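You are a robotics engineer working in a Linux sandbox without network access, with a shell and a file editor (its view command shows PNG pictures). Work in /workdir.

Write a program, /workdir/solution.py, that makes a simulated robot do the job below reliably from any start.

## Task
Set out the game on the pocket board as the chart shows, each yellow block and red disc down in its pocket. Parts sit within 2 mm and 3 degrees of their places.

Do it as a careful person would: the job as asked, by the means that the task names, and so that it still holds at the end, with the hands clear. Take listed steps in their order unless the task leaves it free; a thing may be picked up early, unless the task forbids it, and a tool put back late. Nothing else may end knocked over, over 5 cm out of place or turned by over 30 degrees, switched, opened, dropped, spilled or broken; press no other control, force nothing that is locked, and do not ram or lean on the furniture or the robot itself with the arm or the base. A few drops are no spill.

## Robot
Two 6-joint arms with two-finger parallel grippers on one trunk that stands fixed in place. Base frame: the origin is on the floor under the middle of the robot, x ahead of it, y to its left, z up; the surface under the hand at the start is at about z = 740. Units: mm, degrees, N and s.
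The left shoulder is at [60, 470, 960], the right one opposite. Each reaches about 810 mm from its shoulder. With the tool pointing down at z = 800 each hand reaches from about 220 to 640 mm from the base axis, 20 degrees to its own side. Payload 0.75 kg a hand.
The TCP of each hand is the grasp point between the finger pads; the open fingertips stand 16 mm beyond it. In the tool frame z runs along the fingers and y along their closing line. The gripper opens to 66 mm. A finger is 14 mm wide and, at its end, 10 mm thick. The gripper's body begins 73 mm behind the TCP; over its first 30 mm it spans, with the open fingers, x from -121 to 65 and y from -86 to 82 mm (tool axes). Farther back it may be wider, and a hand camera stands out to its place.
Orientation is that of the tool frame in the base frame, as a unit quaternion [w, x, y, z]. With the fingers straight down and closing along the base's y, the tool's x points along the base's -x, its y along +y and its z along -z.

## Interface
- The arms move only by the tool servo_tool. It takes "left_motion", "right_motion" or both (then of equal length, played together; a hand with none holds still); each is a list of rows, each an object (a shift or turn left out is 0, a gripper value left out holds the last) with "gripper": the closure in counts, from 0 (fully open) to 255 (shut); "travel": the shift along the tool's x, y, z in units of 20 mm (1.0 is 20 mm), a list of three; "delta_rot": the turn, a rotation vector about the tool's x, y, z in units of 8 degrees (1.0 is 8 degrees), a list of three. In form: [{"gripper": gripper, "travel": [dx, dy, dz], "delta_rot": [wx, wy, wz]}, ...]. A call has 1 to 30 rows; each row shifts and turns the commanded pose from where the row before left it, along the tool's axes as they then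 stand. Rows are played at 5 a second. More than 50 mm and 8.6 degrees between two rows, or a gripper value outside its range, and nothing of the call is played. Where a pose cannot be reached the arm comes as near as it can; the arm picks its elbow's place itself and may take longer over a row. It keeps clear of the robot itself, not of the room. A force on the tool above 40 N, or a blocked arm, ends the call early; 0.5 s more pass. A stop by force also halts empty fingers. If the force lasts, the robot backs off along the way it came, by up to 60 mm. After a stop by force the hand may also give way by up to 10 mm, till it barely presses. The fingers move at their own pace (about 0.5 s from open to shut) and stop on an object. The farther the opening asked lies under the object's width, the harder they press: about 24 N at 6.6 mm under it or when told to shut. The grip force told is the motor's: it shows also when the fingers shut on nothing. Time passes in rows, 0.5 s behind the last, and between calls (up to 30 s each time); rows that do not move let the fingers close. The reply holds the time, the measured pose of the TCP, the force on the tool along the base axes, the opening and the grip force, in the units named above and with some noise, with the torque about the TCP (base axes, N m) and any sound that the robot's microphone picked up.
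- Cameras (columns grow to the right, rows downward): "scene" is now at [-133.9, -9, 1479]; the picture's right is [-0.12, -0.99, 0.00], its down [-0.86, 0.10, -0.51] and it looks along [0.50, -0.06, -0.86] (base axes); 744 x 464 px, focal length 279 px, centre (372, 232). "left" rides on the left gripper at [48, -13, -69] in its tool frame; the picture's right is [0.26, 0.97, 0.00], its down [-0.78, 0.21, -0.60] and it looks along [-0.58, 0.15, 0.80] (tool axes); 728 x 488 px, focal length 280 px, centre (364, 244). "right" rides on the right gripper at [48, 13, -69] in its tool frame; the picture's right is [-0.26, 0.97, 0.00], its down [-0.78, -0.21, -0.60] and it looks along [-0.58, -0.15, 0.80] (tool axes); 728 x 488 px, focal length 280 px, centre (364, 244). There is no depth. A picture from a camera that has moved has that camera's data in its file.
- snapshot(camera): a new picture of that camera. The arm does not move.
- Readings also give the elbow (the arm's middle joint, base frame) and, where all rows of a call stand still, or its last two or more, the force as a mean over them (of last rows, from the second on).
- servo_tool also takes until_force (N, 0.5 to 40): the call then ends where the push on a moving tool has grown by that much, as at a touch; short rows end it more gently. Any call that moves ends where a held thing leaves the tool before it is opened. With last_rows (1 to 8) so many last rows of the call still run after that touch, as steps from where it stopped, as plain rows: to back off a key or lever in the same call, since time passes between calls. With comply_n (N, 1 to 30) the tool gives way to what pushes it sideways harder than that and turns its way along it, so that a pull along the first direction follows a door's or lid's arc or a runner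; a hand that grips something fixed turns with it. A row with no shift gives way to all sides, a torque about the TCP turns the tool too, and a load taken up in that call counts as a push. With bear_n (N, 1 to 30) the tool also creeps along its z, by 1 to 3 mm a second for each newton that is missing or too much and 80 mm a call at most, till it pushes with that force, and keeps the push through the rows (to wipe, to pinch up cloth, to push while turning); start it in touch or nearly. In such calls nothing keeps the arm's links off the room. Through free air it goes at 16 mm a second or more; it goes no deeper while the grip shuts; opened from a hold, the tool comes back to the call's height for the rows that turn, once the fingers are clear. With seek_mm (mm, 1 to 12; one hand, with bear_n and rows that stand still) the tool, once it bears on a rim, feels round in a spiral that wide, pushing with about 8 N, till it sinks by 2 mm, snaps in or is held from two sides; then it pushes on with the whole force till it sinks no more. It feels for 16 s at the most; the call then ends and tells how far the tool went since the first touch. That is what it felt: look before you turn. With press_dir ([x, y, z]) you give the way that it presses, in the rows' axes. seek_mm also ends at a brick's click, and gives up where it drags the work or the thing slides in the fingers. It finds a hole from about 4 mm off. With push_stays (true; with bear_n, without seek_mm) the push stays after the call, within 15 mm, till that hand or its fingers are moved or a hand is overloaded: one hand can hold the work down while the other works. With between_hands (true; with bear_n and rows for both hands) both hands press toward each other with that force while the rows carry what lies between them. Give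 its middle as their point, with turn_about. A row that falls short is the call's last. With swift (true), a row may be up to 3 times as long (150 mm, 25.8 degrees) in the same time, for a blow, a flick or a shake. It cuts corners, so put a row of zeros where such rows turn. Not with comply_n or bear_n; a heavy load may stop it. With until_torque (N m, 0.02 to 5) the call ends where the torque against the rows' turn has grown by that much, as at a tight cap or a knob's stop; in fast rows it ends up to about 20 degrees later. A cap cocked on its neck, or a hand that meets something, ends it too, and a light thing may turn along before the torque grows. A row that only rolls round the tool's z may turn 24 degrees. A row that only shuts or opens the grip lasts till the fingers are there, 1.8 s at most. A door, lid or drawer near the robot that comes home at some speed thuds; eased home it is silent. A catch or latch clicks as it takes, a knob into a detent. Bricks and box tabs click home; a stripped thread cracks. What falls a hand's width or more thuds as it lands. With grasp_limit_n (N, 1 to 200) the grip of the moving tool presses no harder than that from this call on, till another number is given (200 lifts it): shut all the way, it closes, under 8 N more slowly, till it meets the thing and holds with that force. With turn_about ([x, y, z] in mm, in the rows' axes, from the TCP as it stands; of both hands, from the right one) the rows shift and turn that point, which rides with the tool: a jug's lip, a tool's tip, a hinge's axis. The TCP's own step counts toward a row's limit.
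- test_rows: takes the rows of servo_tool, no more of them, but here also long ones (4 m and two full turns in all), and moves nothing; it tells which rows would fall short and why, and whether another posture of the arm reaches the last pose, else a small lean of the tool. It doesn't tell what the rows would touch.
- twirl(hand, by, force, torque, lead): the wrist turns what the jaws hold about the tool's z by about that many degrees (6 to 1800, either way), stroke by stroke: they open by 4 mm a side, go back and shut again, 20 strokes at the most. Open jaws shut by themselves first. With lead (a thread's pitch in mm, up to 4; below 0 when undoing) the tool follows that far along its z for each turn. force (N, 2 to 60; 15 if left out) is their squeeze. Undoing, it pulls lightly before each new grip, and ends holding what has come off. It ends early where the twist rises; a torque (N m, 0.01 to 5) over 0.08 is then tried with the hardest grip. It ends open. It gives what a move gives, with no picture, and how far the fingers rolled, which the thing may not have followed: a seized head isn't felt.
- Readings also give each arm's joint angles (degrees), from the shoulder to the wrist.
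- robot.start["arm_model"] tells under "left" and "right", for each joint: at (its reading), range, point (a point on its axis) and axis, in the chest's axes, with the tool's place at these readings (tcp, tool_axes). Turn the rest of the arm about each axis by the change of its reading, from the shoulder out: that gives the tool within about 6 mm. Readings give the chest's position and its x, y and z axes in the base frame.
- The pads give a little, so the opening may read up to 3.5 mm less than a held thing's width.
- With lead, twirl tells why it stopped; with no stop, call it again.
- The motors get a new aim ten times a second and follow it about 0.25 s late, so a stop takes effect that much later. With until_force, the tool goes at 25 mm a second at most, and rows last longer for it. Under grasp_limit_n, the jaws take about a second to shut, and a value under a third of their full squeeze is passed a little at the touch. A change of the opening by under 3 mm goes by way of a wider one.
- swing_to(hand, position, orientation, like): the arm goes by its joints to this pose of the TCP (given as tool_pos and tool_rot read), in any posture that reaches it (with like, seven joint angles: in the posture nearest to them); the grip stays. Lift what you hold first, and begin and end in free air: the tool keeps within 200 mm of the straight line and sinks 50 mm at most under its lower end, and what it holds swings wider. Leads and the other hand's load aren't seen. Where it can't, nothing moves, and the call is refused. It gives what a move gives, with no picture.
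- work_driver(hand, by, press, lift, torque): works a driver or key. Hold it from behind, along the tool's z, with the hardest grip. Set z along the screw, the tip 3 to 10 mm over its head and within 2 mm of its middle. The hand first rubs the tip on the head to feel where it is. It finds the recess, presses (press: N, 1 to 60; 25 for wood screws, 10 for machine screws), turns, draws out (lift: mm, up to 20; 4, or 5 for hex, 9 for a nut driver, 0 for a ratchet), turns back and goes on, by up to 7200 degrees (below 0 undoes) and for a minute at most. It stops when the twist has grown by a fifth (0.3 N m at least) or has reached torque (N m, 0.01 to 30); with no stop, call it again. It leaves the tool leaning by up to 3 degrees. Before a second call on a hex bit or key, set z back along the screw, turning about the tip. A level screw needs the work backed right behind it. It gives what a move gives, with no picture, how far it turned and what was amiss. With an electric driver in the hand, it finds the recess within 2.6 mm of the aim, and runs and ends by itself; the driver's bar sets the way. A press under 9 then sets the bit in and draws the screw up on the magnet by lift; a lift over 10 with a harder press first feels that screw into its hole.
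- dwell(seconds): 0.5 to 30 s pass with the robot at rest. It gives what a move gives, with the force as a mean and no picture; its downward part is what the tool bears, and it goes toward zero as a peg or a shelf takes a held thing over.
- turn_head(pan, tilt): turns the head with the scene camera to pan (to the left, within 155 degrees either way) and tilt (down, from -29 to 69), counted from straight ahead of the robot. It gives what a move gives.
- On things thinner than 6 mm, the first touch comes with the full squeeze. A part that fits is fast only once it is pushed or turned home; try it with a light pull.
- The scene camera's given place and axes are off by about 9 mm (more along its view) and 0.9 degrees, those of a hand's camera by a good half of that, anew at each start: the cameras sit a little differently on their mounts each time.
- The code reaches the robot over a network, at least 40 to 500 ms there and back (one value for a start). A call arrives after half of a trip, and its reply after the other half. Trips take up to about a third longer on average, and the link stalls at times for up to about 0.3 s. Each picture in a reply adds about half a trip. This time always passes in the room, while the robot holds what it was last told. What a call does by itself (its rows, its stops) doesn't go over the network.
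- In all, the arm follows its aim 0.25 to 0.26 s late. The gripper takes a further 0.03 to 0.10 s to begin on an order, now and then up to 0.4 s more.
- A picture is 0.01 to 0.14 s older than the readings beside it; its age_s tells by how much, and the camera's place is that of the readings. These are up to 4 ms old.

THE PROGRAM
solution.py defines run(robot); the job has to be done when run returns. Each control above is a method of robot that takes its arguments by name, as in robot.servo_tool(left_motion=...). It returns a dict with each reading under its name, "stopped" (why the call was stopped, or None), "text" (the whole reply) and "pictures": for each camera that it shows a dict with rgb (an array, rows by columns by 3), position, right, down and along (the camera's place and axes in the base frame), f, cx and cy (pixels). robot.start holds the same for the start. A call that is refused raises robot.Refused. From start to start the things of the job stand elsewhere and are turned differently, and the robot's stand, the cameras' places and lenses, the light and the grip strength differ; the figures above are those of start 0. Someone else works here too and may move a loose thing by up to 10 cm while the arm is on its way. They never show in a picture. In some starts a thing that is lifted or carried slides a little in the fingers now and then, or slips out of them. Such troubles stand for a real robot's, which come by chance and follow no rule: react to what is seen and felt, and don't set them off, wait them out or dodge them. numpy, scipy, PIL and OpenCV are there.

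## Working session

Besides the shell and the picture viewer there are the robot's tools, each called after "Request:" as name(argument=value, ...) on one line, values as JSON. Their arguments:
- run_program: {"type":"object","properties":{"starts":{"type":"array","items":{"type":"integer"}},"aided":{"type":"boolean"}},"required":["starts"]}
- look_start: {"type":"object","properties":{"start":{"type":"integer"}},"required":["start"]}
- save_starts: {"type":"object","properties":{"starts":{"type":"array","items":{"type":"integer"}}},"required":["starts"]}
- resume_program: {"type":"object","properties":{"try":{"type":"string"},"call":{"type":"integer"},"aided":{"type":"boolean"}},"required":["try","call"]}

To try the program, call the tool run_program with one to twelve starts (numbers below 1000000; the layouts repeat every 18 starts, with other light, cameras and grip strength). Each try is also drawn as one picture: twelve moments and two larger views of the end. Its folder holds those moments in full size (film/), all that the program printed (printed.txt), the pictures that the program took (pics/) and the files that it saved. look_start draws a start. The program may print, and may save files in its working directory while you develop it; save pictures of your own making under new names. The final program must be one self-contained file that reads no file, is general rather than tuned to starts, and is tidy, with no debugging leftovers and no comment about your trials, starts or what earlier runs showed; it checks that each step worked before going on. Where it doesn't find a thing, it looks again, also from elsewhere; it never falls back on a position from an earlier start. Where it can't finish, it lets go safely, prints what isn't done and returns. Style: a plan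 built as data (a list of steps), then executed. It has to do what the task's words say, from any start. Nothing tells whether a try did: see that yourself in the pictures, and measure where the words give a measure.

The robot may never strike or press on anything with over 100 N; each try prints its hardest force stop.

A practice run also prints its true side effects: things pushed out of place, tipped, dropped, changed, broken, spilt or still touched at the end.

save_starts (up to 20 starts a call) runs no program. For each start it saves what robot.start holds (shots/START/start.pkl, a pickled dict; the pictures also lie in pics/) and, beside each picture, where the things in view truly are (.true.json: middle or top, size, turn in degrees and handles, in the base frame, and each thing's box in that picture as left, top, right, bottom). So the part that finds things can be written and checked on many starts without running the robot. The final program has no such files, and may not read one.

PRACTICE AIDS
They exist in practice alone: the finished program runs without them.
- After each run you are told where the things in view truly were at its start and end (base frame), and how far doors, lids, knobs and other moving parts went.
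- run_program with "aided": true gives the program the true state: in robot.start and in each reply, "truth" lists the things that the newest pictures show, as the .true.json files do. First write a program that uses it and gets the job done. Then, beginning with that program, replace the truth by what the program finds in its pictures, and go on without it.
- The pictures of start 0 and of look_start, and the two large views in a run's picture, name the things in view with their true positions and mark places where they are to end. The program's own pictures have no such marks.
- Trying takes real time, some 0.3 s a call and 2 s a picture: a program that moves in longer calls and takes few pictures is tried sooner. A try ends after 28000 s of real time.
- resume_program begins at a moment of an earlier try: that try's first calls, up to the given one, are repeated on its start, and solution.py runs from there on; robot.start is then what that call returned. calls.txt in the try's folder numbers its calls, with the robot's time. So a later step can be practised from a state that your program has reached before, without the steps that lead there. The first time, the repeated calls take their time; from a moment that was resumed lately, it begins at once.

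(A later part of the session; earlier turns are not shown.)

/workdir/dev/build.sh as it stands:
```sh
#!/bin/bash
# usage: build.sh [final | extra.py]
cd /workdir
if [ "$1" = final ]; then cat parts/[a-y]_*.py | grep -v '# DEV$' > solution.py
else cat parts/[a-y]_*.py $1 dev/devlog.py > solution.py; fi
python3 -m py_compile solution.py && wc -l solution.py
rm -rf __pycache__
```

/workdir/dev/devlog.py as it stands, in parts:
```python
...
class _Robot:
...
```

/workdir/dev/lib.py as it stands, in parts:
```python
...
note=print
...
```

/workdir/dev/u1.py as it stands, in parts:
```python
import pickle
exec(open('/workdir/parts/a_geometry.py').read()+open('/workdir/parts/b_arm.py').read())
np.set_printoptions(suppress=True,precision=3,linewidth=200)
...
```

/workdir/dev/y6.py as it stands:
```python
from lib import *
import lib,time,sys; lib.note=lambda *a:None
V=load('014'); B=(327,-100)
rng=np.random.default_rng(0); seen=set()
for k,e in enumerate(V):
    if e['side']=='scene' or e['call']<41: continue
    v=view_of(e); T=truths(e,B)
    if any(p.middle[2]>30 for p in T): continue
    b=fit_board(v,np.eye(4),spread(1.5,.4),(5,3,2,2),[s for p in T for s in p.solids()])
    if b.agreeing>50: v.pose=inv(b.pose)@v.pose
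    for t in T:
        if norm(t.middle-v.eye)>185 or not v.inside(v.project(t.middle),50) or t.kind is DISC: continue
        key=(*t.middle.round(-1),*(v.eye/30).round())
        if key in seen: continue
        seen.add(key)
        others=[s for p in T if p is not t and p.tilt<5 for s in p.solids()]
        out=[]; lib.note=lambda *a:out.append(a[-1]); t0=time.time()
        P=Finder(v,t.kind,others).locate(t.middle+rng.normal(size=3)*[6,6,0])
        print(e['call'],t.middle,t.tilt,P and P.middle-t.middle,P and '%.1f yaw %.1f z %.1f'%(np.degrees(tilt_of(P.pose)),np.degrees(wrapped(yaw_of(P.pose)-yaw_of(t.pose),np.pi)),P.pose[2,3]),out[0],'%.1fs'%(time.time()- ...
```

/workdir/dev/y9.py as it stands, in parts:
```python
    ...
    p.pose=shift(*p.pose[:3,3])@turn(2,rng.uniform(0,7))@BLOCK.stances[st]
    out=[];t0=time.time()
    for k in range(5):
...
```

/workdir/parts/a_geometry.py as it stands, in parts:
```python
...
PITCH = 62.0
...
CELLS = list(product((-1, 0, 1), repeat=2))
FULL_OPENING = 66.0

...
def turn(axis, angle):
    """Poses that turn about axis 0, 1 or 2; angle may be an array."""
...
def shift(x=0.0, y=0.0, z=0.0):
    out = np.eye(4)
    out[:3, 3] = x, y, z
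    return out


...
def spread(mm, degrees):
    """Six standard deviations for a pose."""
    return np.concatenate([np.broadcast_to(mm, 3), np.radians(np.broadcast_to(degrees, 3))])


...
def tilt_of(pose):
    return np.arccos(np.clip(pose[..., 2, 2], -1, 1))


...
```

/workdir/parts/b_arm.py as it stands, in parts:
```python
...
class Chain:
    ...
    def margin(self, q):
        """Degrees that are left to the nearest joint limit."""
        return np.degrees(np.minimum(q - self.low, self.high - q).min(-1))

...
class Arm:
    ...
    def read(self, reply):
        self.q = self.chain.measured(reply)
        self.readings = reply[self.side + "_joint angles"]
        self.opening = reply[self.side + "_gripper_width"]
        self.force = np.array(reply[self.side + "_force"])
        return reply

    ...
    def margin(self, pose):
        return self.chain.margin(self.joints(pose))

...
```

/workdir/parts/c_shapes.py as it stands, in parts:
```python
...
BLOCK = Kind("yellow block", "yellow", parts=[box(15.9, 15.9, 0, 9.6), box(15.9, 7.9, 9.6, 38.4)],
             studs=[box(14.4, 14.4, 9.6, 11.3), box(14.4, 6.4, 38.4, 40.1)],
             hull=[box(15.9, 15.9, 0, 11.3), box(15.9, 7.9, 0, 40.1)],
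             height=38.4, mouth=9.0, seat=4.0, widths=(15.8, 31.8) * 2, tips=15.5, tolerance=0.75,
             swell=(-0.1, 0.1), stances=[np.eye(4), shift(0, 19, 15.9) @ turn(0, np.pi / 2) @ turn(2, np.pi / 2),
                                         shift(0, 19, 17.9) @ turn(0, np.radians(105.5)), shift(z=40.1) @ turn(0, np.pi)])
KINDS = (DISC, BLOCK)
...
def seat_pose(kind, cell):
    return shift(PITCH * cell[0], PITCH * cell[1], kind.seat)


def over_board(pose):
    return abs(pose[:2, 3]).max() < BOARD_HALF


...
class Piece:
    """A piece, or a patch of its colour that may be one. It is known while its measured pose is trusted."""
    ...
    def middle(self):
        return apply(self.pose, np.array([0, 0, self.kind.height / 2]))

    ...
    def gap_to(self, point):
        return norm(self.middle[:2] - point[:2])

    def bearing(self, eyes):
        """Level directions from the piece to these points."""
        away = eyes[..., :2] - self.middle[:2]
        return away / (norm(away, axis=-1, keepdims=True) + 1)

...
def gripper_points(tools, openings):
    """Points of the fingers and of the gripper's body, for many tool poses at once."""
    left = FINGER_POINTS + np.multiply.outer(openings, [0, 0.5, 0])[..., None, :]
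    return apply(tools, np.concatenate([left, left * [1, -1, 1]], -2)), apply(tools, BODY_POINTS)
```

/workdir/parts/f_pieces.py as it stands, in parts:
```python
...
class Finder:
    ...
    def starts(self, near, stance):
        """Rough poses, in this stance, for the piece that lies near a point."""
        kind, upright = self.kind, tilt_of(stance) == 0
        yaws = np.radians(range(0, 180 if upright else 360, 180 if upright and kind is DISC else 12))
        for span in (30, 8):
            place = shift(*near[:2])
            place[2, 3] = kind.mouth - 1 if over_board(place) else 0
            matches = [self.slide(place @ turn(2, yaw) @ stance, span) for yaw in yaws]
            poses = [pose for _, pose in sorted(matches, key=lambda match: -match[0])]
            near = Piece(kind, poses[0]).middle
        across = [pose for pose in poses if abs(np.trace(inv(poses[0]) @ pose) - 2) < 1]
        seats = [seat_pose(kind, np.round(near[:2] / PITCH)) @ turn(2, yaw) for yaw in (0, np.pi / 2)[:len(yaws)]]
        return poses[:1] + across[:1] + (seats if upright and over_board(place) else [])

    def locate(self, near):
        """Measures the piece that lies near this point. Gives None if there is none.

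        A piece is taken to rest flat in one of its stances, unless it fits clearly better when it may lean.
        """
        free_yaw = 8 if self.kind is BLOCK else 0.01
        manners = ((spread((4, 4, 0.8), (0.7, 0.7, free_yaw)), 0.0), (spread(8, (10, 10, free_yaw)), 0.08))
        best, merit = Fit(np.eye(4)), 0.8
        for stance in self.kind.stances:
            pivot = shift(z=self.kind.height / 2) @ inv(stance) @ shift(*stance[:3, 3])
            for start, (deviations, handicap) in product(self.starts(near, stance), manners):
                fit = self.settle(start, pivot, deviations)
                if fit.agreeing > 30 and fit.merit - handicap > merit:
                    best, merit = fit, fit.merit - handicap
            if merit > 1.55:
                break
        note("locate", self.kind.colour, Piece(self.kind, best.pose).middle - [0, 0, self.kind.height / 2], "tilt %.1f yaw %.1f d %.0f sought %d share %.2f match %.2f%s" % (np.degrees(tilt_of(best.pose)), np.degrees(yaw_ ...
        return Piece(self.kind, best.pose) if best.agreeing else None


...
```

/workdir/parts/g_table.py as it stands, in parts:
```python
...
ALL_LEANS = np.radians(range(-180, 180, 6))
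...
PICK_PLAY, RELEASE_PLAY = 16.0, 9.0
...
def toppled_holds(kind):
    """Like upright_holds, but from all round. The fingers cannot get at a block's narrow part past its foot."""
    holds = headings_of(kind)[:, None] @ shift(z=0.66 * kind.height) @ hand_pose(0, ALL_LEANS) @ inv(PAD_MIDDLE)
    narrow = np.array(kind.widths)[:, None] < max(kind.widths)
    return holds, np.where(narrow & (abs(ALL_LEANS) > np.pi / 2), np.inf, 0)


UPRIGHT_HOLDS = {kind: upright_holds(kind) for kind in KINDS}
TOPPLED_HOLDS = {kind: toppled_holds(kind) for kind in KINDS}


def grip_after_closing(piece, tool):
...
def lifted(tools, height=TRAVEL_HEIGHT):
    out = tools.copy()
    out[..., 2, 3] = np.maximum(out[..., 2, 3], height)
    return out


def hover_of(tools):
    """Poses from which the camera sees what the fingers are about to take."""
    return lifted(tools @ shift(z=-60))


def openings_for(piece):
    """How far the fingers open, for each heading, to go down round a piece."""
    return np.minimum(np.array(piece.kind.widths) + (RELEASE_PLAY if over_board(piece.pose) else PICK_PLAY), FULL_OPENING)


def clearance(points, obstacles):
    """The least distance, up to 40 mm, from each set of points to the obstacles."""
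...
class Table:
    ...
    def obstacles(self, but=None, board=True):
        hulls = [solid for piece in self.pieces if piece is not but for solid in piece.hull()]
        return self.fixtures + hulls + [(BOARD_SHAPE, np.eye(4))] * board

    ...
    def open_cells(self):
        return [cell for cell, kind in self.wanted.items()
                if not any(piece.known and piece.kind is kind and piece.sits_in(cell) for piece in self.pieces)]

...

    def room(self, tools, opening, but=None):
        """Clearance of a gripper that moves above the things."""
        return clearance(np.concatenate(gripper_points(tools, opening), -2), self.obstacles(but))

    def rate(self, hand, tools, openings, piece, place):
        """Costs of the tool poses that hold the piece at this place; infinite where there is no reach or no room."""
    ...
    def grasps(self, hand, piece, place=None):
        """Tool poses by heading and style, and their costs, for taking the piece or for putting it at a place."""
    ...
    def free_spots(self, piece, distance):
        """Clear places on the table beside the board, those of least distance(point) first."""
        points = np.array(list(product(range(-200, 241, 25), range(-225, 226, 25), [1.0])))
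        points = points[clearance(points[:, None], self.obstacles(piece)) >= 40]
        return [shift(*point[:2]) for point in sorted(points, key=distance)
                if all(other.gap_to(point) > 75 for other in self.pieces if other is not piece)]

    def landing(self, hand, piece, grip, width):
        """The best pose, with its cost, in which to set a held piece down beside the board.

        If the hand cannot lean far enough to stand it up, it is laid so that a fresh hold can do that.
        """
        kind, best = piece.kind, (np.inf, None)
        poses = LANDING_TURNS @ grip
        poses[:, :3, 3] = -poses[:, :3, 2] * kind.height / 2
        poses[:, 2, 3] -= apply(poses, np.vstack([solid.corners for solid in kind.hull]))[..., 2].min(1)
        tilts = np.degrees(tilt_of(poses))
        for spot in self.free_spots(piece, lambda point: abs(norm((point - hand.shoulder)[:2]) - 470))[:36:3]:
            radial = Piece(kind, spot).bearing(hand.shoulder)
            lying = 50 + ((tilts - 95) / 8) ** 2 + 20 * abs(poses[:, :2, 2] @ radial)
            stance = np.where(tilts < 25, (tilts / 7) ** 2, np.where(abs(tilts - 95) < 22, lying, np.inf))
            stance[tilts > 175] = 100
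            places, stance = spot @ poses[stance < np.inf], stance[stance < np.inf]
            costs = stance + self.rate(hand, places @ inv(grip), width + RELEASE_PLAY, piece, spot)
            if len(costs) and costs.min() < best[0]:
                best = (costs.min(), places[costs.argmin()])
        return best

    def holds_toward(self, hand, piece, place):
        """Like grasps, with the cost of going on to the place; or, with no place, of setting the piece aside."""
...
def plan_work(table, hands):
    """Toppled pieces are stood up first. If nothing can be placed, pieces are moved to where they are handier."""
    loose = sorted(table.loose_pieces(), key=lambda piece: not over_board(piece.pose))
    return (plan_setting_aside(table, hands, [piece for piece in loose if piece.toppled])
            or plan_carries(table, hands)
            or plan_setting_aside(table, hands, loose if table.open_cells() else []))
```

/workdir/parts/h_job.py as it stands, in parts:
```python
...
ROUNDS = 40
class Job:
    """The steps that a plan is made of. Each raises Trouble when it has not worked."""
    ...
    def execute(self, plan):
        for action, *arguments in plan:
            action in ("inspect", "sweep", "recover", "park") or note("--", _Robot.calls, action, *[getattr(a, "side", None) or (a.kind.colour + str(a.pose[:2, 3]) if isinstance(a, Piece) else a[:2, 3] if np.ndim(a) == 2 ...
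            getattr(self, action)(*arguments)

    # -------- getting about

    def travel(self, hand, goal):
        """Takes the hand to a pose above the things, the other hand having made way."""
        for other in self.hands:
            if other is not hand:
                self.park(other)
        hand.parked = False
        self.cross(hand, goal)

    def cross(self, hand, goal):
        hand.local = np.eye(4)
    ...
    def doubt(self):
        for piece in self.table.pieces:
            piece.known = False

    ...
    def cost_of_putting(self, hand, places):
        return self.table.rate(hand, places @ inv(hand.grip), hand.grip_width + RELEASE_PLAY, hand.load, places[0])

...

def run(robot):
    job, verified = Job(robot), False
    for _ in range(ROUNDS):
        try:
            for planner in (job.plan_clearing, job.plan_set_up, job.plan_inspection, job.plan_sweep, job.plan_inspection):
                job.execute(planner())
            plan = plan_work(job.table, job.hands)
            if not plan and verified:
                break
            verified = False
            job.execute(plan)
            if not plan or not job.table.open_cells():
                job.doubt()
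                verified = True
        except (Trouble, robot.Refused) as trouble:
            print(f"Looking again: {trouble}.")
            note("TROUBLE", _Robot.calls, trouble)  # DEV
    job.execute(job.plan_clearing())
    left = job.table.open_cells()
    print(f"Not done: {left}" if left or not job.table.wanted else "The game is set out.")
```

```bash
cd /workdir; python3 - <<'E'
import re
def sub(f,a,b):
    s=open(f).read(); assert a in s,(f,a); open(f,'w').write(s.replace(a,b))
sub('parts/h_job.py','''        return self.table.rate(hand, places @ inv(hand.grip), hand.grip_width + RELEASE_PLAY, hand.load, places[0])''',
'''        tools = shift(z=3) @ places @ inv(hand.grip)
        return self.table.rate(hand, tools, hand.grip_width + RELEASE_PLAY, hand.load, places[0])''')
sub('parts/f_pieces.py','''        """Rough poses, in this stance, for the piece that lies near a point."""''','''        """Rough poses in this stance for the piece near a point: those where it can rest flat, and all."""''')
sub('parts/f_pieces.py','''        across = [pose for pose in poses if abs(np.trace(inv(poses[0]) @ pose) - 2) < 1]
        seats = [seat_pose(kind, np.round(near[:2] / PITCH)) @ turn(2, yaw) for yaw in (0, np.pi / 2)[:len(yaws)]]
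        return poses[:1] + across[:1] + (seats if upright and over_board(place) else [])
''','''        rough = poses[:1] + [pose for pose in poses if abs(np.trace(inv(poses[0]) @ pose) - 2) < 1][:1]
        if not over_board(place):
            return rough, rough
        seat = seat_pose(kind, np.round(near[:2] / PITCH))
        seats = [seat @ turn(2, yaw) for yaw in (0, np.pi / 2)[:len(yaws)] if upright]
        return seats, seats + rough
''')
sub('parts/f_pieces.py','''        manners = ((spread((4, 4, 0.8), (0.7, 0.7, free_yaw)), 0.0), (spread(8, (10, 10, free_yaw)), 0.08))
''','''        flat, leaning = (spread((4, 4, 0.8), (0.7, 0.7, free_yaw)), 0.0), (spread(8, (10, 10, free_yaw)), 0.1)
''')
sub('parts/f_pieces.py','''            for start, (deviations, handicap) in product(self.starts(near, stance), manners):
''','''            resting, every = self.starts(near, stance)
            for start, (deviations, handicap) in [*product(resting, [flat]), *product(every, [leaning])]:
''')
sub('parts/g_table.py','''        tilts = np.degrees(tilt_of(poses))
        for spot in self.free_spots(piece, lambda point: abs(norm((point - hand.shoulder)[:2]) - 470))[:36:3]:
            radial = Piece(kind, spot).bearing(hand.shoulder)
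            lying = 50 + ((tilts - 95) / 8) ** 2 + 20 * abs(poses[:, :2, 2] @ radial)
            stance = np.where(tilts < 25, (tilts / 7) ** 2, np.where(abs(tilts - 95) < 22, lying, np.inf))
            stance[tilts > 175] = 100
            places, stance = spot @ poses[stance < np.inf], stance[stance < np.inf]
            costs = stance + self.rate(hand, places @ inv(grip), width + RELEASE_PLAY, piece, spot)
            if len(costs) and costs.min() < best[0]:
                best = (costs.min(), places[costs.argmin()])
        return best
''','''        tilts = np.degrees(tilt_of(poses))
        lying = abs(tilts - np.degrees(tilt_of(kind.stances[-1 if width > 20 else 1]))) < 3
        stance = np.select([tilts < 25, lying, tilts > 175], [(tilts / 7) ** 2, 50, 150], np.inf)
        poses, lying, stance = poses[stance < np.inf], lying[stance < np.inf], stance[stance < np.inf]
        for spot in self.free_spots(piece, lambda point: abs(norm((point - hand.shoulder)[:2]) - 470))[:48:3]:
            costs = stance + self.rate(hand, spot @ poses @ inv(grip), width + RELEASE_PLAY, piece, spot)
            again = lying & (costs < best[0])
            next_holds = (spot @ poses[again])[:, None] @ RIGHTING_HOLDS
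            costs[again] += self.rate(hand, next_holds, width + PICK_PLAY, piece, spot).min(1)
            if len(costs) and costs.min() < best[0]:
                best = (costs.min(), spot @ poses[costs.argmin()])
        return best
''')
sub('parts/g_table.py','''TOPPLED_HOLDS = {kind: toppled_holds(kind) for kind in KINDS}
''','''TOPPLED_HOLDS = {kind: toppled_holds(kind) for kind in KINDS}
RIGHTING_HOLDS = TOPPLED_HOLDS[BLOCK][0][:, np.isin(np.degrees(ALL_LEANS).round(), (-60, -54, 66, 72))].reshape(-1, 4, 4)
''')
sub('parts/g_table.py','kind.stances[-1 if width > 20 else 1]','BLOCK.stances[2 if width > 20 else 1]')
E
cd dev; time python3 y9.py 2>&1 | cut -c1-250
```

```text
0 | 1 | r pick -24 set 52 tilt 14 cost 17 | 2.2s
1 | 2 | r pick 3 set 4 tilt 104 cost 64 | r pick 52 set -40 tilt 14 cost 24 | 10.4s
2 | 3 | r pick -24 set 48 tilt 108 cost 80 | r pick 52 set -40 tilt 14 cost 23 | 8.1s
3 | 1 | l pick -30 set 52 tilt 8 cost 16 | 2.6s
4 | 2 | r pick 46 set -40 tilt 20 cost 26 | 7.2s
5 | 3 | l pick 6 set 8 tilt 178 cost 150 | l pick -32 set 44 tilt 106 cost 70 | l pick 52 set -40 tilt 14 cost 23 | 10.8s
6 | 1 | r pick 6 set 4 tilt 88 cost 52 | r pick -30 set 52 tilt 8 cost 16 | 4.2s
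7 | 2 | r pick 9 set 8 tilt 104 cost 56 | r pick 52 set -40 tilt 14 cost 23 | 9.5s
8 | 3 | l pick -30 set 44 tilt 106 cost 69 | l pick 52 set -40 tilt 14 cost 23 | 8.8s
9 | 1 | r pick 0 set 0 tilt 90 cost 53 | r pick 42 set -36 tilt 12 cost 17 | 2.6s
10 | 2 | l pick 14 set 16 tilt 104 cost 56 | l pick 52 set -40 tilt 14 cost 23 | 3.5s
11 | 3 | r pick -36 set 40 tilt 104 cost 71 | r pick 52 set -40 tilt 14 cost 23 | 6.2s
12 | 1 | l pick -24 set 52 tilt 14 cost 17 | 2.0s
13 | 2 | r pick 9 set 8 tilt 104 cost 56 | r pick 52 set -40 tilt 14 cost 23 | 5.9s
14 | 3 | NONE [162.16   8.26  20.9 ] | 0.0s
15 | 1 | r pick -30 set 52 tilt 8 cost 19 | 2.2s
16 | 2 | NONE [140.71 154.84  12.77] | 0.0s
17 | 3 | l pick -24 set 48 tilt 108 cost 69 | l pick 52 set -40 tilt 14 cost 24 | 6.7s
0 | 1 | l pick 6 set 4 tilt 88 cost 53 | l pick 36 set -40 tilt 14 cost 19 | 3.1s
1 | 2 | r pick 9 set 8 tilt 104 cost 56 | r pick 52 set -40 tilt 14 cost 23 | 14.3s
2 | 3 | l pick -30 set 44 tilt 106 cost 69 | l pick 52 set -40 tilt 14 cost 23 | 10.8s
3 | 1 | r pick -30 set 52 tilt 8 cost 16 | 2.8s
4 | 2 | l pick 9 set 8 tilt 104 cost 56 | l pick -33 set 52 tilt 20 cost 24 | 11.7s
5 | 3 | l pick -30 set 44 tilt 106 cost 71 | l pick -33 set 52 tilt 20 cost 25 | 7.4s
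6 | 1 | l pick -30 set 52 tilt 8 cost 16 | 4.3s
7 | 2 | r pick 46 set -40 tilt 20 cost 29 | 8.0s
8 | 3 | l pick 42 set -32 tilt 106 cost 77 | l pick 52 set -40 tilt 14 cost 25 | 10.4s
9 | 1 | r pick 36 set -40 tilt 14 cost 18 | 3.0s
10 | 2 | r pick 3 set 4 tilt 104 cost 56 | r pick 52 set -40 tilt 14 cost 23 | 14.2s
11 | 3 | r pick 42 set -32 tilt 106 cost 70 | r pick 46 set -40 tilt 20 cost 25 | 9.9s
12 | 1 | l pick -30 set 52 tilt 8 cost 16 | 3.1s
13 | 2 | r pick 9 set 8 tilt 104 cost 56 | r pick 52 set -40 tilt 14 cost 23 | 8.5s
14 | 3 | r pick 42 set -32 tilt 106 cost 69 | r pick 52 set -40 tilt 14 cost 23 | 9.1s
15 | 1 | r pick -30 set 52 tilt 8 cost 16 | 4.3s
16 | 2 | l pick 32 set 32 tilt 106 cost 67 | l pick -33 set 52 tilt 20 cost 26 | 10.3s
17 | 3 | NONE [163.51 172.32  20.9 ] | 0.0s
real	3m49.946s
user	3m48.104s
sys	0m0.707s
```

```bash
cd /workdir/dev; python3 - <<'E'
s=open('y9.py').read()
s=s[:s.index("    out=[];t0")]+'''    if trial not in (14,16,35): continue
    print(s,p.middle,np.degrees(np.arctan2(*p.pose[1::-1,0])),T.fixtures[1][1][:2,3],b,[q.middle[:2] for q in T.pieces if q.gap_to(p.middle)<120 and q is not p])
    for h in hands:
        tools,c=T.grasps(h,p); m=np.min([h.margin(x) for x in (tools,lifted(tools),hover_of(tools))],0)
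        print(h.side,norm((p.middle-h.shoulder)[:2]),m[abs(tools[...,2,1])<.25].max())
        for i,j in zip(*np.where((m>1)&(abs(tools[...,2,1])<.25)&(tools[...,2,2]<-.5))):
            f,bo=gripper_points(tools[i,j][None],np.array([openings_for(p)[i]]))
            print('  ',i,np.degrees(ALL_LEANS[j]).round(),'lean %.0f m %.0f'%(-np.degrees(np.arcsin(tools[i,j][2,0])),m[i,j]),clearance(f,T.obstacles(p)),clearance(bo,T.obstacles(p)),bo[...,2].min().round(),f[...,2].min().round(1),TOPPLED_HOLDS[BLOCK][1][i,j])
'''
open('y10.py','w').write(s)
E
python3 y10.py | cut -c1-200
```

```text
Traceback (most recent call last):
  File "/workdir/dev/y10.py", line 21, in <module>
    print(s,p.middle,np.degrees(np.arctan2(*p.pose[1::-1,0])),T.fixtures[1][1][:2,3],b,[q.middle[:2] for q in T.pieces if q.gap_to(p.middle)<120 and q is not p])
                                                              ~~~~~~~~~~^^^
IndexError: list index out of range
```

```bash
cd /workdir/dev; sed -i 's/T.fixtures\[1\]\[1\]\[:2,3\],b/T.fixtures[-1][1][:2,3],b/' y10.py; python3 y10.py | cut -c1-200
```

```text
14 [162.16   8.26  20.9 ] -165.40423435059233 [-428.84  151.26] [ 428.84 -151.26] [array([62.,  0.])]
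left 811.0055486863206 -14.0
right 623.6104553324936 18.66361208790658
   0 -168.0 lean 12 m 6 [30.16] [40.] 78.0 7.4 inf
   0 -162.0 lean 18 m 12 [27.88] [40.] 70.0 6.9 inf
   0 -156.0 lean 24 m 15 [25.32] [39.79] 61.0 6.4 inf
   0 -150.0 lean 30 m 18 [22.5] [30.31] 51.0 6.1 inf
   0 -144.0 lean 36 m 16 [19.55] [20.42] 41.0 5.8 inf
   0 -138.0 lean 42 m 10 [17.92] [10.24] 31.0 5.6 inf
   2 138.0 lean -42 m 9 [14.55] [0.54] -7.0 5.6 inf
   2 144.0 lean -36 m 14 [16.69] [-4.57] 8.0 5.8 inf
   2 150.0 lean -30 m 19 [20.15] [3.14] 24.0 6.1 inf
   2 156.0 lean -24 m 16 [23.41] [18.74] 40.0 6.4 inf
   2 162.0 lean -18 m 13 [26.43] [34.07] 55.0 6.9 inf
   2 168.0 lean -12 m 8 [29.18] [40.] 70.0 7.4 inf
16 [140.71 154.84  12.77] -69.30816752097734 [305.03  68.66] [430.76 -99.66] [array([154.24,  61.66])]
left 658.541205500873 -6.002845647896518
right 733.0808467985694 -1.9037233973507521
17 [163.51 172.32  20.9 ] -38.19543954105701 [309.51  59.32] [381.49 -52.32] [array([ 70.51, 144.32])]
left 598.1011620119125 21.02749682419644
   0 144.0 lean -36 m 3 [12.67] [14.84] 8.0 5.8 inf
   2 -174.0 lean 6 m 8 [13.66] [40.] 86.0 8.1 inf
   2 -168.0 lean 12 m 14 [13.35] [38.06] 78.0 7.4 inf
   2 -162.0 lean 18 m 18 [13.09] [29.68] 70.0 6.9 inf
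   2 -156.0 lean 24 m 21 [12.89] [28.02] 61.0 6.4 inf
   2 -150.0 lean 30 m 15 [12.75] [22.33] 51.0 6.1 inf
   2 -144.0 lean 36 m 5 [12.67] [19.54] 41.0 5.8 inf
right 763.7571603592336 -7.800118899940282
```

```bash
cd /workdir; python3 - <<'E'
s=open('parts/h_job.py').read()
s=s[:s.index("def run(robot):")]+'''def run(robot):
    """Works in rounds of looking and doing, till a fresh look at every piece leaves nothing to do."""
    job, all_looked_at = Job(robot), False
    for _ in range(ROUNDS):
        if job.attempt(job.plan_clearing, job.plan_set_up, job.plan_inspection, job.plan_sweep, job.plan_inspection):
            plan = plan_work(job.table, job.hands)
            if not plan and all_looked_at:
                break
            all_looked_at = job.attempt(lambda: plan) and not (plan and job.table.open_cells())
            if all_looked_at:
                job.doubt()
    if not any(job.attempt(job.plan_clearing) for _ in range(3)):
        print("Not done: the hands are not clear.")
    print(job.table.report())
'''
s=s.replace('''            getattr(self, action)(*arguments)
''','''            getattr(self, action)(*arguments)

    def attempt(self, *planners):
        """Makes each plan in turn and executes it. Tells whether all went well."""
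        try:
            for planner in planners:
                self.execute(planner())
        except (Trouble, self.robot.Refused) as trouble:
            print(f"Looking again: {trouble}.")
            note("TROUBLE", _Robot.calls, trouble)  # DEV
            return False
        return True
''')
open('parts/h_job.py','w').write(s)
s=open('parts/g_table.py').read()
s=s.replace('''    def room(self, tools''','''    def report(self):
        if not self.wanted:
            return "Not done: the board and the chart were not found, so no piece is set out."
        gaps = [f"{self.wanted[i, j].name} in the {ROWS[i]} row, {COLUMNS[j]}" for i, j in self.open_cells()]
        return "Not done: " + "; ".join(gaps) + "." if gaps else "The game is set out."

    def room(self, tools''')
open('parts/g_table.py','w').write(s)
s=open('parts/a_geometry.py').read()
s=s.replace('''FULL_OPENING''','''ROWS = {-1: "near", 0: "middle", 1: "far"}
COLUMNS = {-1: "right", 0: "middle", 1: "left"}
FULL_OPENING''',1)
open('parts/a_geometry.py','w').write(s)
E
dev/build.sh; cd dev; timeout 300 python3 y6.py | cut -c1-170
```

```text
1618 solution.py
42 [ 131. -231.   19.] 0 [-0.15  0.14 -0.53] 0.2 yaw 0.6 z -0.7 tilt 0.2 yaw 14.6 d 169 sought 222 share 0.77 match 1.00 0.8s
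46 [ -18. -127.   19.] 0 [ 0.36 -0.29 -0.26] 0.2 yaw 0.2 z -0.5 tilt 0.2 yaw 87.2 d 173 sought 248 share 0.83 match 1.00 0.7s
48 [160. -13.  19.] 0 [-0.25 -0.67 -0.92] 0.4 yaw -0.1 z -1.1 tilt 0.4 yaw 35.9 d 171 sought 248 share 0.84 match 1.00 0.6s
52 [ 69. 143.  19.] 0 [ 0.19 -0.7   0.14] 0.2 yaw 0.3 z -0.1 tilt 0.2 yaw 163.3 d 177 sought 184 share 0.88 match 1.00 0.8s
58 [ 54. 262.  19.] 0 [-0.06  0.24 -0.06] 0.4 yaw -0.5 z -0.3 tilt 0.4 yaw 63.5 d 173 sought 246 share 0.63 match 1.00 0.8s
62 [ 131. -231.   19.] 0 [ 0.84 -0.22 -1.56] 0.2 yaw 0.3 z -1.8 tilt 0.2 yaw 14.3 d 180 sought 249 share 0.88 match 1.00 1.2s
179 [ 131. -231.   19.] 0 [ 0.51 -0.29 -0.26] 0.3 yaw 0.9 z -0.5 tilt 0.3 yaw 14.9 d 149 sought 256 share 0.91 match 1.00 0.7s
351 [ -49. -198.   19.] 0 [-0.62  0.13  0.31] 0.2 yaw -0.2 z 0.1 tilt 0.2 yaw -0.2 d 173 sought 183 share 0.83 match 1.00 0.9s
354 [160. -13.  19.] 0 [-0.32 -0.4   0.41] 0.4 yaw 0.5 z 0.2 tilt 0.4 yaw 36.5 d 149 sought 256 share 0.86 match 1.00 0.9s
527 [  55. -172.   19.] 0 [-0.04  0.04  0.21] 0.2 yaw 0.1 z 0.0 tilt 0.2 yaw 0.1 d 176 sought 185 share 0.86 match 1.00 0.9s
530 [  55. -172.   19.] 0 [ 0.17  0.31 -0.77] 0.4 yaw 0.5 z -1.0 tilt 0.4 yaw 0.5 d 152 sought 255 share 0.89 match 1.00 1.0s
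699 [  54. -173.   19.] 0 [0.28 0.31 0.19] 0.3 yaw -0.7 z -0.0 tilt 0.3 yaw -0.7 d 177 sought 185 share 0.85 match 1.00 0.8s
702 [  54. -173.   19.] 0 [ 0.61  0.67 -0.71] 0.3 yaw -0.3 z -0.9 tilt 0.3 yaw -0.3 d 152 sought 255 share 0.92 match 1.00 0.9s
740 [ 62. -62.  23.] 0 [-0.59 -0.11  0.66] 0.6 yaw 1.3 z 4.5 tilt 0.6 yaw 1.3 d 159 sought 186 share 0.81 match 1.00 1.2s
744 [ 54. 262.  19.] 0 [ 0.91 -0.27 -0.55] 1.1 yaw -0.7 z -0.8 tilt 1.1 yaw 63.3 d 176 sought 187 share 0.85 match 0.99 0.8s
744 [ 69. 143.  19.] 0 [ 0.41 -1.12 -0.05] 0.3 yaw 0.3 z -0.2 tilt 0.3 yaw 163.3 d 145 sought 249 share 0.81 match 1.00 0.7s
767 [61. 63. 23.] 0 [ 0.28 -0.84  0.8 ] 1.2 yaw -0.2 z 4.6 tilt 1.2 yaw 89.8 d 153 sought 182 share 0.74 match 0.98 0.9s
770 [ 54. 262.  19.] 0 [ 0.02 -1.03 -0.8 ] 0.4 yaw -0.7 z -1.0 tilt 0.4 yaw 63.3 d 145 sought 255 share 0.88 match 1.00 0.6s
788 [-1. 62. 23.] 0 [ 0.5  -0.11  0.43] 0.5 yaw -0.2 z 4.2 tilt 0.5 yaw 89.8 d 152 sought 186 share 0.83 match 1.00 0.8s
788 [61. 63. 23.] 0 [ 0.21 -0.2   0.24] 0.3 yaw 0.3 z 4.0 tilt 0.3 yaw 90.3 d 169 sought 174 share 0.87 match 0.97 0.8s
792 [ -49. -198.   19.] 0 [-0.49  0.32 -0.37] 0.2 yaw -0.3 z -0.6 tilt 0.2 yaw -0.3 d 154 sought 224 share 0.79 match 1.00 0.5s
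792 [ -18. -127.   19.] 0 [ 0.26 -0.33  0.25] 0.6 yaw 0.4 z 0.1 tilt 0.6 yaw 87.4 d 173 sought 180 share 0.79 match 0.97 0.6s
963 [ -74. -225.   19.] 0 [-0.48 -0.14 -0.46] 0.8 yaw -0.4 z -0.7 tilt 0.8 yaw -4.4 d 155 sought 250 share 0.85 match 1.00 0.7s
975 [ -74. -226.   19.] 0 [-0.4   0.04  0.05] 1.0 yaw 0.2 z -0.2 tilt 1.0 yaw -3.8 d 151 sought 229 share 0.84 match 1.00 0.6s
975 [ -18. -127.   19.] 0 [ 0.26  0.25 -0.36] 0.6 yaw -0.0 z -0.6 tilt 0.6 yaw 87.0 d 178 sought 251 share 0.83 match 0.96 0.7s
1044 [-62. -62.  23.] 0 [ 0.39 -0.45  1.16] 0.6 yaw 0.1 z 5.0 tilt 0.6 yaw 0.1 d 160 sought 189 share 0.87 match 1.00 0.7s
1047 [-62. -62.  23.] 0 None None tilt 0.0 yaw 0.0 d 236 sought 0 share 0.00 match 0.00 loose 1.0s
1047 [ -18. -127.   19.] 0 [ 0.47  0.06 -0.62] 0.4 yaw 0.5 z -0.8 tilt 0.4 yaw 87.5 d 149 sought 229 share 0.80 match 0.95 0.6s
1238 [ -69. -160.   19.] 0 [-0.47 -0.19 -0.01] 0.1 yaw -0.1 z -0.2 tilt 0.1 yaw -3.1 d 185 sought 252 share 0.81 match 1.00 0.7s
1242 [ -69. -160.   19.] 0 [-1.04 -0.23 -0.59] 0.8 yaw -0.4 z -0.8 tilt 0.8 yaw -3.4 d 155 sought 254 share 0.87 match 1.00 0.6s
1252 [ -70. -166.   19.] 0 [-0.52 -0.5   0.28] 0.1 yaw 0.6 z 0.1 tilt 0.1 yaw -1.4 d 184 sought 253 share 0.81 match 1.00 0.7s
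1256 [ -70. -166.   19.] 0 [-1.16 -0.36 -0.8 ] 0.8 yaw 0.5 z -1.0 tilt 0.8 yaw -1.5 d 153 sought 253 share 0.86 match 1.00 0.6s
1266 [ -73. -176.   19.] 0 [-0.24 -0.07  0.04] 0.0 yaw 0.5 z -0.2 tilt 0.0 yaw 4.5 d 184 sought 227 share 0.86 match 1.00 0.7s
1270 [ -73. -176.   19.] 0 [-0.33 -0.18 -0.2 ] 0.8 yaw 0.3 z -0.4 tilt 0.8 yaw 4.3 d 150 sought 253 share 0.83 match 1.00 0.7s
1285 [ -74. -186.   19.] 0 [-0.22  0.24 -0.22] 0.8 yaw -0.4 z -0.4 tilt 0.8 yaw 11.6 d 149 sought 254 share 0.84 match 1.00 0.8s
1295 [ -75. -191.   19.] 0 [ 0.64 -0.46  0.07] 0.1 yaw -0.5 z -0.1 tilt 0.1 yaw 18.5 d 184 sought 185 share 0.80 match 1.00 0.7s
1299 [ -75. -191.   19.] 0 [-0.58 -0.47 -0.81] 0.8 yaw -0.6 z -1.0 tilt 0.8 yaw 18.4 d 148 sought 253 share 0.87 match 1.00 0.8s
1353 [-62. -47.  21.] 88 [ 0.29 -2.08  4.47] 104.9 yaw -2.1 z 30.4 tilt 104.9 yaw -2.1 d 158 sought 141 share 0.68 match 0.98 loose 3.1s
1353 [-1. 62. 23.] 0 [ 0.38 -0.56  0.04] 0.3 yaw 0.0 z 3.8 tilt 0.3 yaw 90.0 d 177 sought 184 share 0.86 match 0.98 1.2s
1353 [-62.   0.  23.] 0 [-0.36 -0.07 -0.49] 0.7 yaw -0.3 z 3.3 tilt 0.7 yaw -0.3 d 157 sought 179 share 0.89 match 1.00 1.0s
1362 [-62. -47.  21.] 88 [ 1.03 -0.37  1.76] 107.1 yaw 11.8 z 28.4 tilt 107.1 yaw -168.2 d 153 sought 111 share 0.62 match 0.95 loose 3.0s
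1362 [-1. 62. 23.] 0 [ 0.4  -0.26 -0.27] 0.2 yaw 0.1 z 3.5 tilt 0.2 yaw 90.1 d 166 sought 157 share 0.92 match 0.98 1.1s
1362 [-62.   0.  23.] 0 [-0.75  0.06 -0.32] 0.6 yaw -0.2 z 3.5 tilt 0.6 yaw -0.2 d 156 sought 182 share 0.82 match 0.99 0.9s
1372 [-63. -52.  21.] 88 [-1.15 -1.89 -1.36] 101.6 yaw 9.6 z 23.5 tilt 101.6 yaw 10.6 d 176 sought 131 share 0.64 match 0.93 loose 3.2s
1372 [-62.   0.  23.] 0 [-0.3  -0.53 -0.3 ] 0.4 yaw -0.1 z 3.5 tilt 0.4 yaw -0.1 d 175 sought 175 share 0.81 match 1.00 1.0s
```

Request:
run_program(starts=[1,4,5,6], aided=true)

```text
start 1: the program ran to its end; ended at 1444 s after 568 calls; force stops 0; side effects: none; picture: runs/018_start1/film.png
truly, at the start (base frame, mm): glued block middle [483.0, -41.0, 759.0], turned -29.0 degrees; thick disc middle [307.0, -271.0, 746.0], turned 86.0 degrees; glued block middle [480.0, -167.0, 759.0], turned -15.0 degrees; glued block middle [523.0, -331.0, 759.0], turned -176.0 degrees; thick disc middle [409.0, -279.0, 746.0], turned 102.0 degrees; thick disc middle [393.0, 205.0, 746.0], turned 156.0 degrees; thick disc middle [279.0, 175.0, 746.0], turned 45.0 degrees; glued block middle [456.0, 43.0, 759.0], turned -66.0 degrees; glued block middle [392.0, 87.0, 759.0], turned -100.0 degrees; yellow plug middle [381.0, 335.0, 746.0], turned -90.0 degrees; game chart middle [645.0, -141.0, 786.0], turned -92.0 degrees; yellow lead middle [271.0, 365.0, 743.0]; yellow plug middle [381.0, 395.0, 746.0], turned -90.0 degrees
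truly, at the end (base frame, mm): glued block middle [265.0, -100.0, 763.0], turned 90.0 degrees; thick disc middle [327.0, -162.0, 755.0], turned 101.0 degrees; glued block middle [390.0, -161.0, 765.0], turned 0.0 degrees; glued block middle [523.0, -331.0, 759.0], turned -176.0 degrees; thick disc middle [389.0, -99.0, 755.0], turned 118.0 degrees; thick disc middle [327.0, -101.0, 755.0], turned 113.0 degrees; thick disc middle [265.0, -38.0, 755.0], turned -89.0 degrees; glued block middle [389.0, -38.0, 763.0], turned -90.0 degrees; glued block middle [327.0, -37.0, 763.0], turned -90.0 degrees; yellow lead middle [271.0, 365.0, 743.0]; yellow plug middle [381.0, 395.0, 746.0], turned -90.0 degrees; yellow plug middle [381.0, 335.0, 746.0], turned -90.0 degrees
Looking again: the left arm was stopped: stopped in row 8 (left hand): the held thing left the tool; the commanded pose is now the measured one.
Looking again: a yellow block does not lie as it should yet.
Looking again: a yellow block is not where it was.
Looking again: a yellow block is not where it was.
Looking again: a yellow block is not where it was.
Looking again: the fingers did not close well on a red disc.
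Looking again: a red disc lies otherwise than it seemed.
Looking again: a yellow block is not where it was.
Looking again: a red disc lies otherwise than it seemed.
Looking again: a yellow block is not where it was.
Looking again: a yellow block is not where it was.
Looking again: a yellow block is not where it was.
Looking again: a yellow block is not where it was.
Looking again: a yellow block is not where it was.
Looking again: a yellow block is not where it was.
Looking again: a yellow block is not where it was.
Not done: yellow block in the near row, right; yellow block in the far row, right.

start 4: the program ran to its end; ended at 1288 s after 567 calls; force stops 0; side effects: glued block on the floor; picture: runs/018_start4/film.png
truly, at the start (base frame, mm): glued block middle [582.0, -83.0, 759.0], turned 83.0 degrees; thick disc middle [602.0, -339.0, 746.0], turned -125.0 degrees; glued block middle [474.0, -334.0, 759.0], turned 35.0 degrees; glued block middle [473.0, 201.0, 759.0], turned 78.0 degrees; thick disc middle [424.0, -229.0, 746.0], turned -174.0 degrees; thick disc middle [522.0, -247.0, 746.0], turned 16.0 degrees; thick disc middle [346.0, 121.0, 746.0], turned 153.0 degrees; glued block middle [686.0, 76.0, 759.0], turned 37.0 degrees; glued block middle [578.0, 25.0, 759.0], turned 36.0 degrees; game chart middle [741.0, -119.0, 786.0], turned -86.0 degrees
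truly, at the end (base frame, mm): glued block middle [365.0, -162.0, 763.0], turned 0.0 degrees; thick disc middle [488.0, -100.0, 755.0], turned -95.0 degrees; glued block middle [489.0, -162.0, 763.0], turned 90.0 degrees; glued block middle [427.0, -38.0, 763.0], turned 90.0 degrees; thick disc middle [427.0, -163.0, 755.0], turned -174.0 degrees; thick disc middle [426.0, -100.0, 755.0], turned 77.0 degrees; thick disc middle [364.0, -38.0, 755.0], turned 138.0 degrees; glued block middle [287.0, 35.0, 16.0], turned 139.0 degrees; glued block middle [489.0, -37.0, 763.0], turned 0.0 degrees; yellow lead middle [371.0, 365.0, 743.0]; yellow plug middle [481.0, 395.0, 746.0], turned -90.0 degrees; yellow plug middle [481.0, 335.0, 746.0], turned -90.0 degrees
truly, parts that move: window handle turns from 0 (shut) to 90 (open) degrees: 0 at the start, 0 to 0 on the way, 0 at the end
Looking again: a yellow block lies otherwise than it seemed.
Looking again: there is no way to take a yellow block.
Looking again: a yellow block does not lie as it should yet.
Looking again: a yellow block lies otherwise than it seemed.
Looking again: a yellow block does not lie as it should yet.
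Not done: yellow block in the near row, middle.

start 5: the program ran to its end; ended at 2890 s after 1082 calls; force stops 0; side effects: none; picture: runs/018_start5/film.png
truly, at the start (base frame, mm): glued block middle [283.0, -198.0, 759.0], turned 34.0 degrees; thick disc middle [510.0, -249.0, 746.0], turned 17.0 degrees; glued block middle [525.0, -5.0, 759.0], turned 108.0 degrees; glued block middle [433.0, 135.0, 759.0], turned 30.0 degrees; thick disc middle [268.0, -269.0, 746.0], turned -173.0 degrees; thick disc middle [583.0, 180.0, 746.0], turned -80.0 degrees; thick disc middle [331.0, 124.0, 746.0], turned 31.0 degrees; glued block middle [517.0, 76.0, 759.0], turned -102.0 degrees; glued block middle [326.0, 238.0, 759.0], turned -150.0 degrees; yellow plug middle [431.0, 385.0, 746.0], turned -90.0 degrees; yellow lead middle [321.0, 415.0, 743.0]; game chart middle [703.0, -55.0, 786.0], turned -90.0 degrees; yellow plug middle [431.0, 445.0, 746.0], turned -90.0 degrees
truly, at the end (base frame, mm): glued block middle [315.0, -112.0, 763.0], turned 90.0 degrees; thick disc middle [439.0, -50.0, 755.0], turned 32.0 degrees; glued block middle [525.0, -5.0, 759.0], turned 108.0 degrees; glued block middle [438.0, 13.0, 763.0], turned 0.0 degrees; thick disc middle [377.0, -111.0, 755.0], turned -158.0 degrees; thick disc middle [376.0, -50.0, 755.0], turned -111.0 degrees; thick disc middle [315.0, 13.0, 755.0], turned 16.0 degrees; glued block middle [517.0, 76.0, 759.0], turned -102.0 degrees; glued block middle [377.0, 12.0, 763.0], turned 180.0 degrees; yellow lead middle [321.0, 415.0, 743.0]; yellow plug middle [431.0, 385.0, 746.0], turned -90.0 degrees; yellow plug middle [431.0, 445.0, 746.0], turned -90.0 degrees
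Looking again: a yellow block lies otherwise than it seemed.
Looking again: a yellow block lies otherwise than it seemed.
Looking again: a yellow block does not lie as it should yet.
Looking again: a yellow block does not lie as it should yet.
Looking again: a yellow block lies otherwise than it seemed.
Looking again: a red disc has turned up in a new place.
Looking again: a red disc lies otherwise than it seemed.
Looking again: a red disc lies otherwise than it seemed.
Looking again: a red disc lies otherwise than it seemed.
Looking again: a yellow block is not where it was.
Looking again: a yellow block is not where it was.
Looking again: a yellow block is not where it was.
Looking again: a yellow block is not where it was.
Looking again: a yellow block lies otherwise than it seemed.
Looking again: a yellow block is not where it was.
Looking again: the fingers did not close well on a red disc.
Looking again: the fingers did not close well on a red disc.
Looking again: the fingers did not close well on a red disc.
Looking again: the fingers did not close well on a red disc.
Looking again: a red disc lies otherwise than it seemed.
Looking again: a red disc lies otherwise than it seemed.
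Looking again: a red disc lies otherwise than it seemed.
Looking again: a yellow block lies otherwise than it seemed.
Looking again: a yellow block is not where it was.
Looking again: a yellow block is not where it was.
Looking again: a yellow block does not lie as it should yet.
Looking again: a yellow block lies otherwise than it seemed.
Looking again: a red disc lies otherwise than it seemed.
Looking again: a red disc lies otherwise than it seemed.
Looking again: a yellow block lies otherwise than it seemed.
Looking again: a yellow block is not where it was.
Looking again: a yellow block is not where it was.
Looking again: a yellow block is not where it was.
Looking again: a yellow block is not where it was.
Looking again: a yellow block lies otherwise than it seemed.
Looking again: a red disc has turned up in a new place.
Not done: yellow block in the near row, right; yellow block in the near row, middle; red disc in the near row, left; red disc in the middle row, right; red disc in the middle row, middle; yellow block in the middle row, left; yellow block in the far row, right; red disc in the far row, middle; yellow block in the far row, left.

start 6: the program ran to its end; ended at 1331 s after 545 calls; force stops 0; side effects: none; picture: runs/018_start6/film.png
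truly, at the start (base frame, mm): glued block middle [327.0, -206.0, 759.0], turned -131.0 degrees; thick disc middle [458.0, -189.0, 746.0], turned -171.0 degrees; glued block middle [586.0, -98.0, 759.0], turned 13.0 degrees; glued block middle [555.0, 320.0, 759.0], turned 22.0 degrees; thick disc middle [558.0, -10.0, 746.0], turned -135.0 degrees; thick disc middle [452.0, 260.0, 746.0], turned -178.0 degrees; thick disc middle [379.0, 143.0, 746.0], turned 38.0 degrees; glued block middle [499.0, 158.0, 759.0], turned 40.0 degrees; glued block middle [610.0, 208.0, 759.0], turned 170.0 degrees; yellow lead middle [371.0, 465.0, 743.0]; yellow plug middle [481.0, 435.0, 746.0], turned -90.0 degrees
truly, at the end (base frame, mm): glued block middle [327.0, -206.0, 759.0], turned -131.0 degrees; thick disc middle [427.0, -62.0, 755.0], turned -156.0 degrees; glued block middle [586.0, -98.0, 759.0], turned 13.0 degrees; glued block middle [555.0, 320.0, 759.0], turned 22.0 degrees; thick disc middle [489.0, -1.0, 755.0], turned -120.0 degrees; thick disc middle [427.0, -1.0, 755.0], turned 152.0 degrees; thick disc middle [365.0, 62.0, 755.0], turned 23.0 degrees; glued block middle [499.0, 158.0, 759.0], turned 40.0 degrees; glued block middle [610.0, 208.0, 759.0], turned 170.0 degrees; yellow lead middle [371.0, 465.0, 743.0]; yellow plug middle [481.0, 435.0, 746.0], turned -90.0 degrees; yellow plug middle [481.0, 495.0, 746.0], turned -90.0 degrees
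Looking again: a yellow block is not where it was.
Looking again: a yellow block is not where it was.
Looking again: a yellow block is not where it was.
Looking again: a yellow block is not where it was.
Looking again: a yellow block is not where it was.
Looking again: a yellow block is not where it was.
Looking again: a yellow block is not where it was.
Looking again: a yellow block is not where it was.
Looking again: a yellow block is not where it was.
Looking again: a yellow block is not where it was.
Looking again: a yellow block is not where it was.
Looking again: a yellow block is not where it was.
Looking again: a yellow block is not where it was.
Looking again: a yellow block is not where it was.
Looking again: a yellow block is not where it was.
Looking again: a yellow block is not where it was.
Looking again: a yellow block is not where it was.
Looking again: a yellow block is not where it was.
Looking again: a yellow block is not where it was.
Looking again: a yellow block is not where it was.
Looking again: a yellow block is not where it was.
Looking again: a yellow block is not where it was.
Looking again: a yellow block is not where it was.
Looking again: a yellow block is not where it was.
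Looking again: a yellow block is not where it was.
Looking again: a yellow block is not where it was.
Looking again: a yellow block is not where it was.
Looking again: a yellow block is not where it was.
Looking again: a yellow block is not where it was.
Looking again: a yellow block is not where it was.
Looking again: a yellow block is not where it was.
Looking again: a yellow block is not where it was.
Looking again: a yellow block is not where it was.
Looking again: a yellow block is not where it was.
Looking again: a yellow block is not where it was.
Looking again: a yellow block is not where it was.
Looking again: a yellow block is not where it was.
Looking again: a yellow block is not where it was.
Looking again: a yellow block is not where it was.
Looking again: a yellow block is not where it was.
Not done: yellow block in the near row, right; yellow block in the near row, middle; yellow block in the middle row, left; yellow block in the far row, right; yellow block in the far row, left.
```

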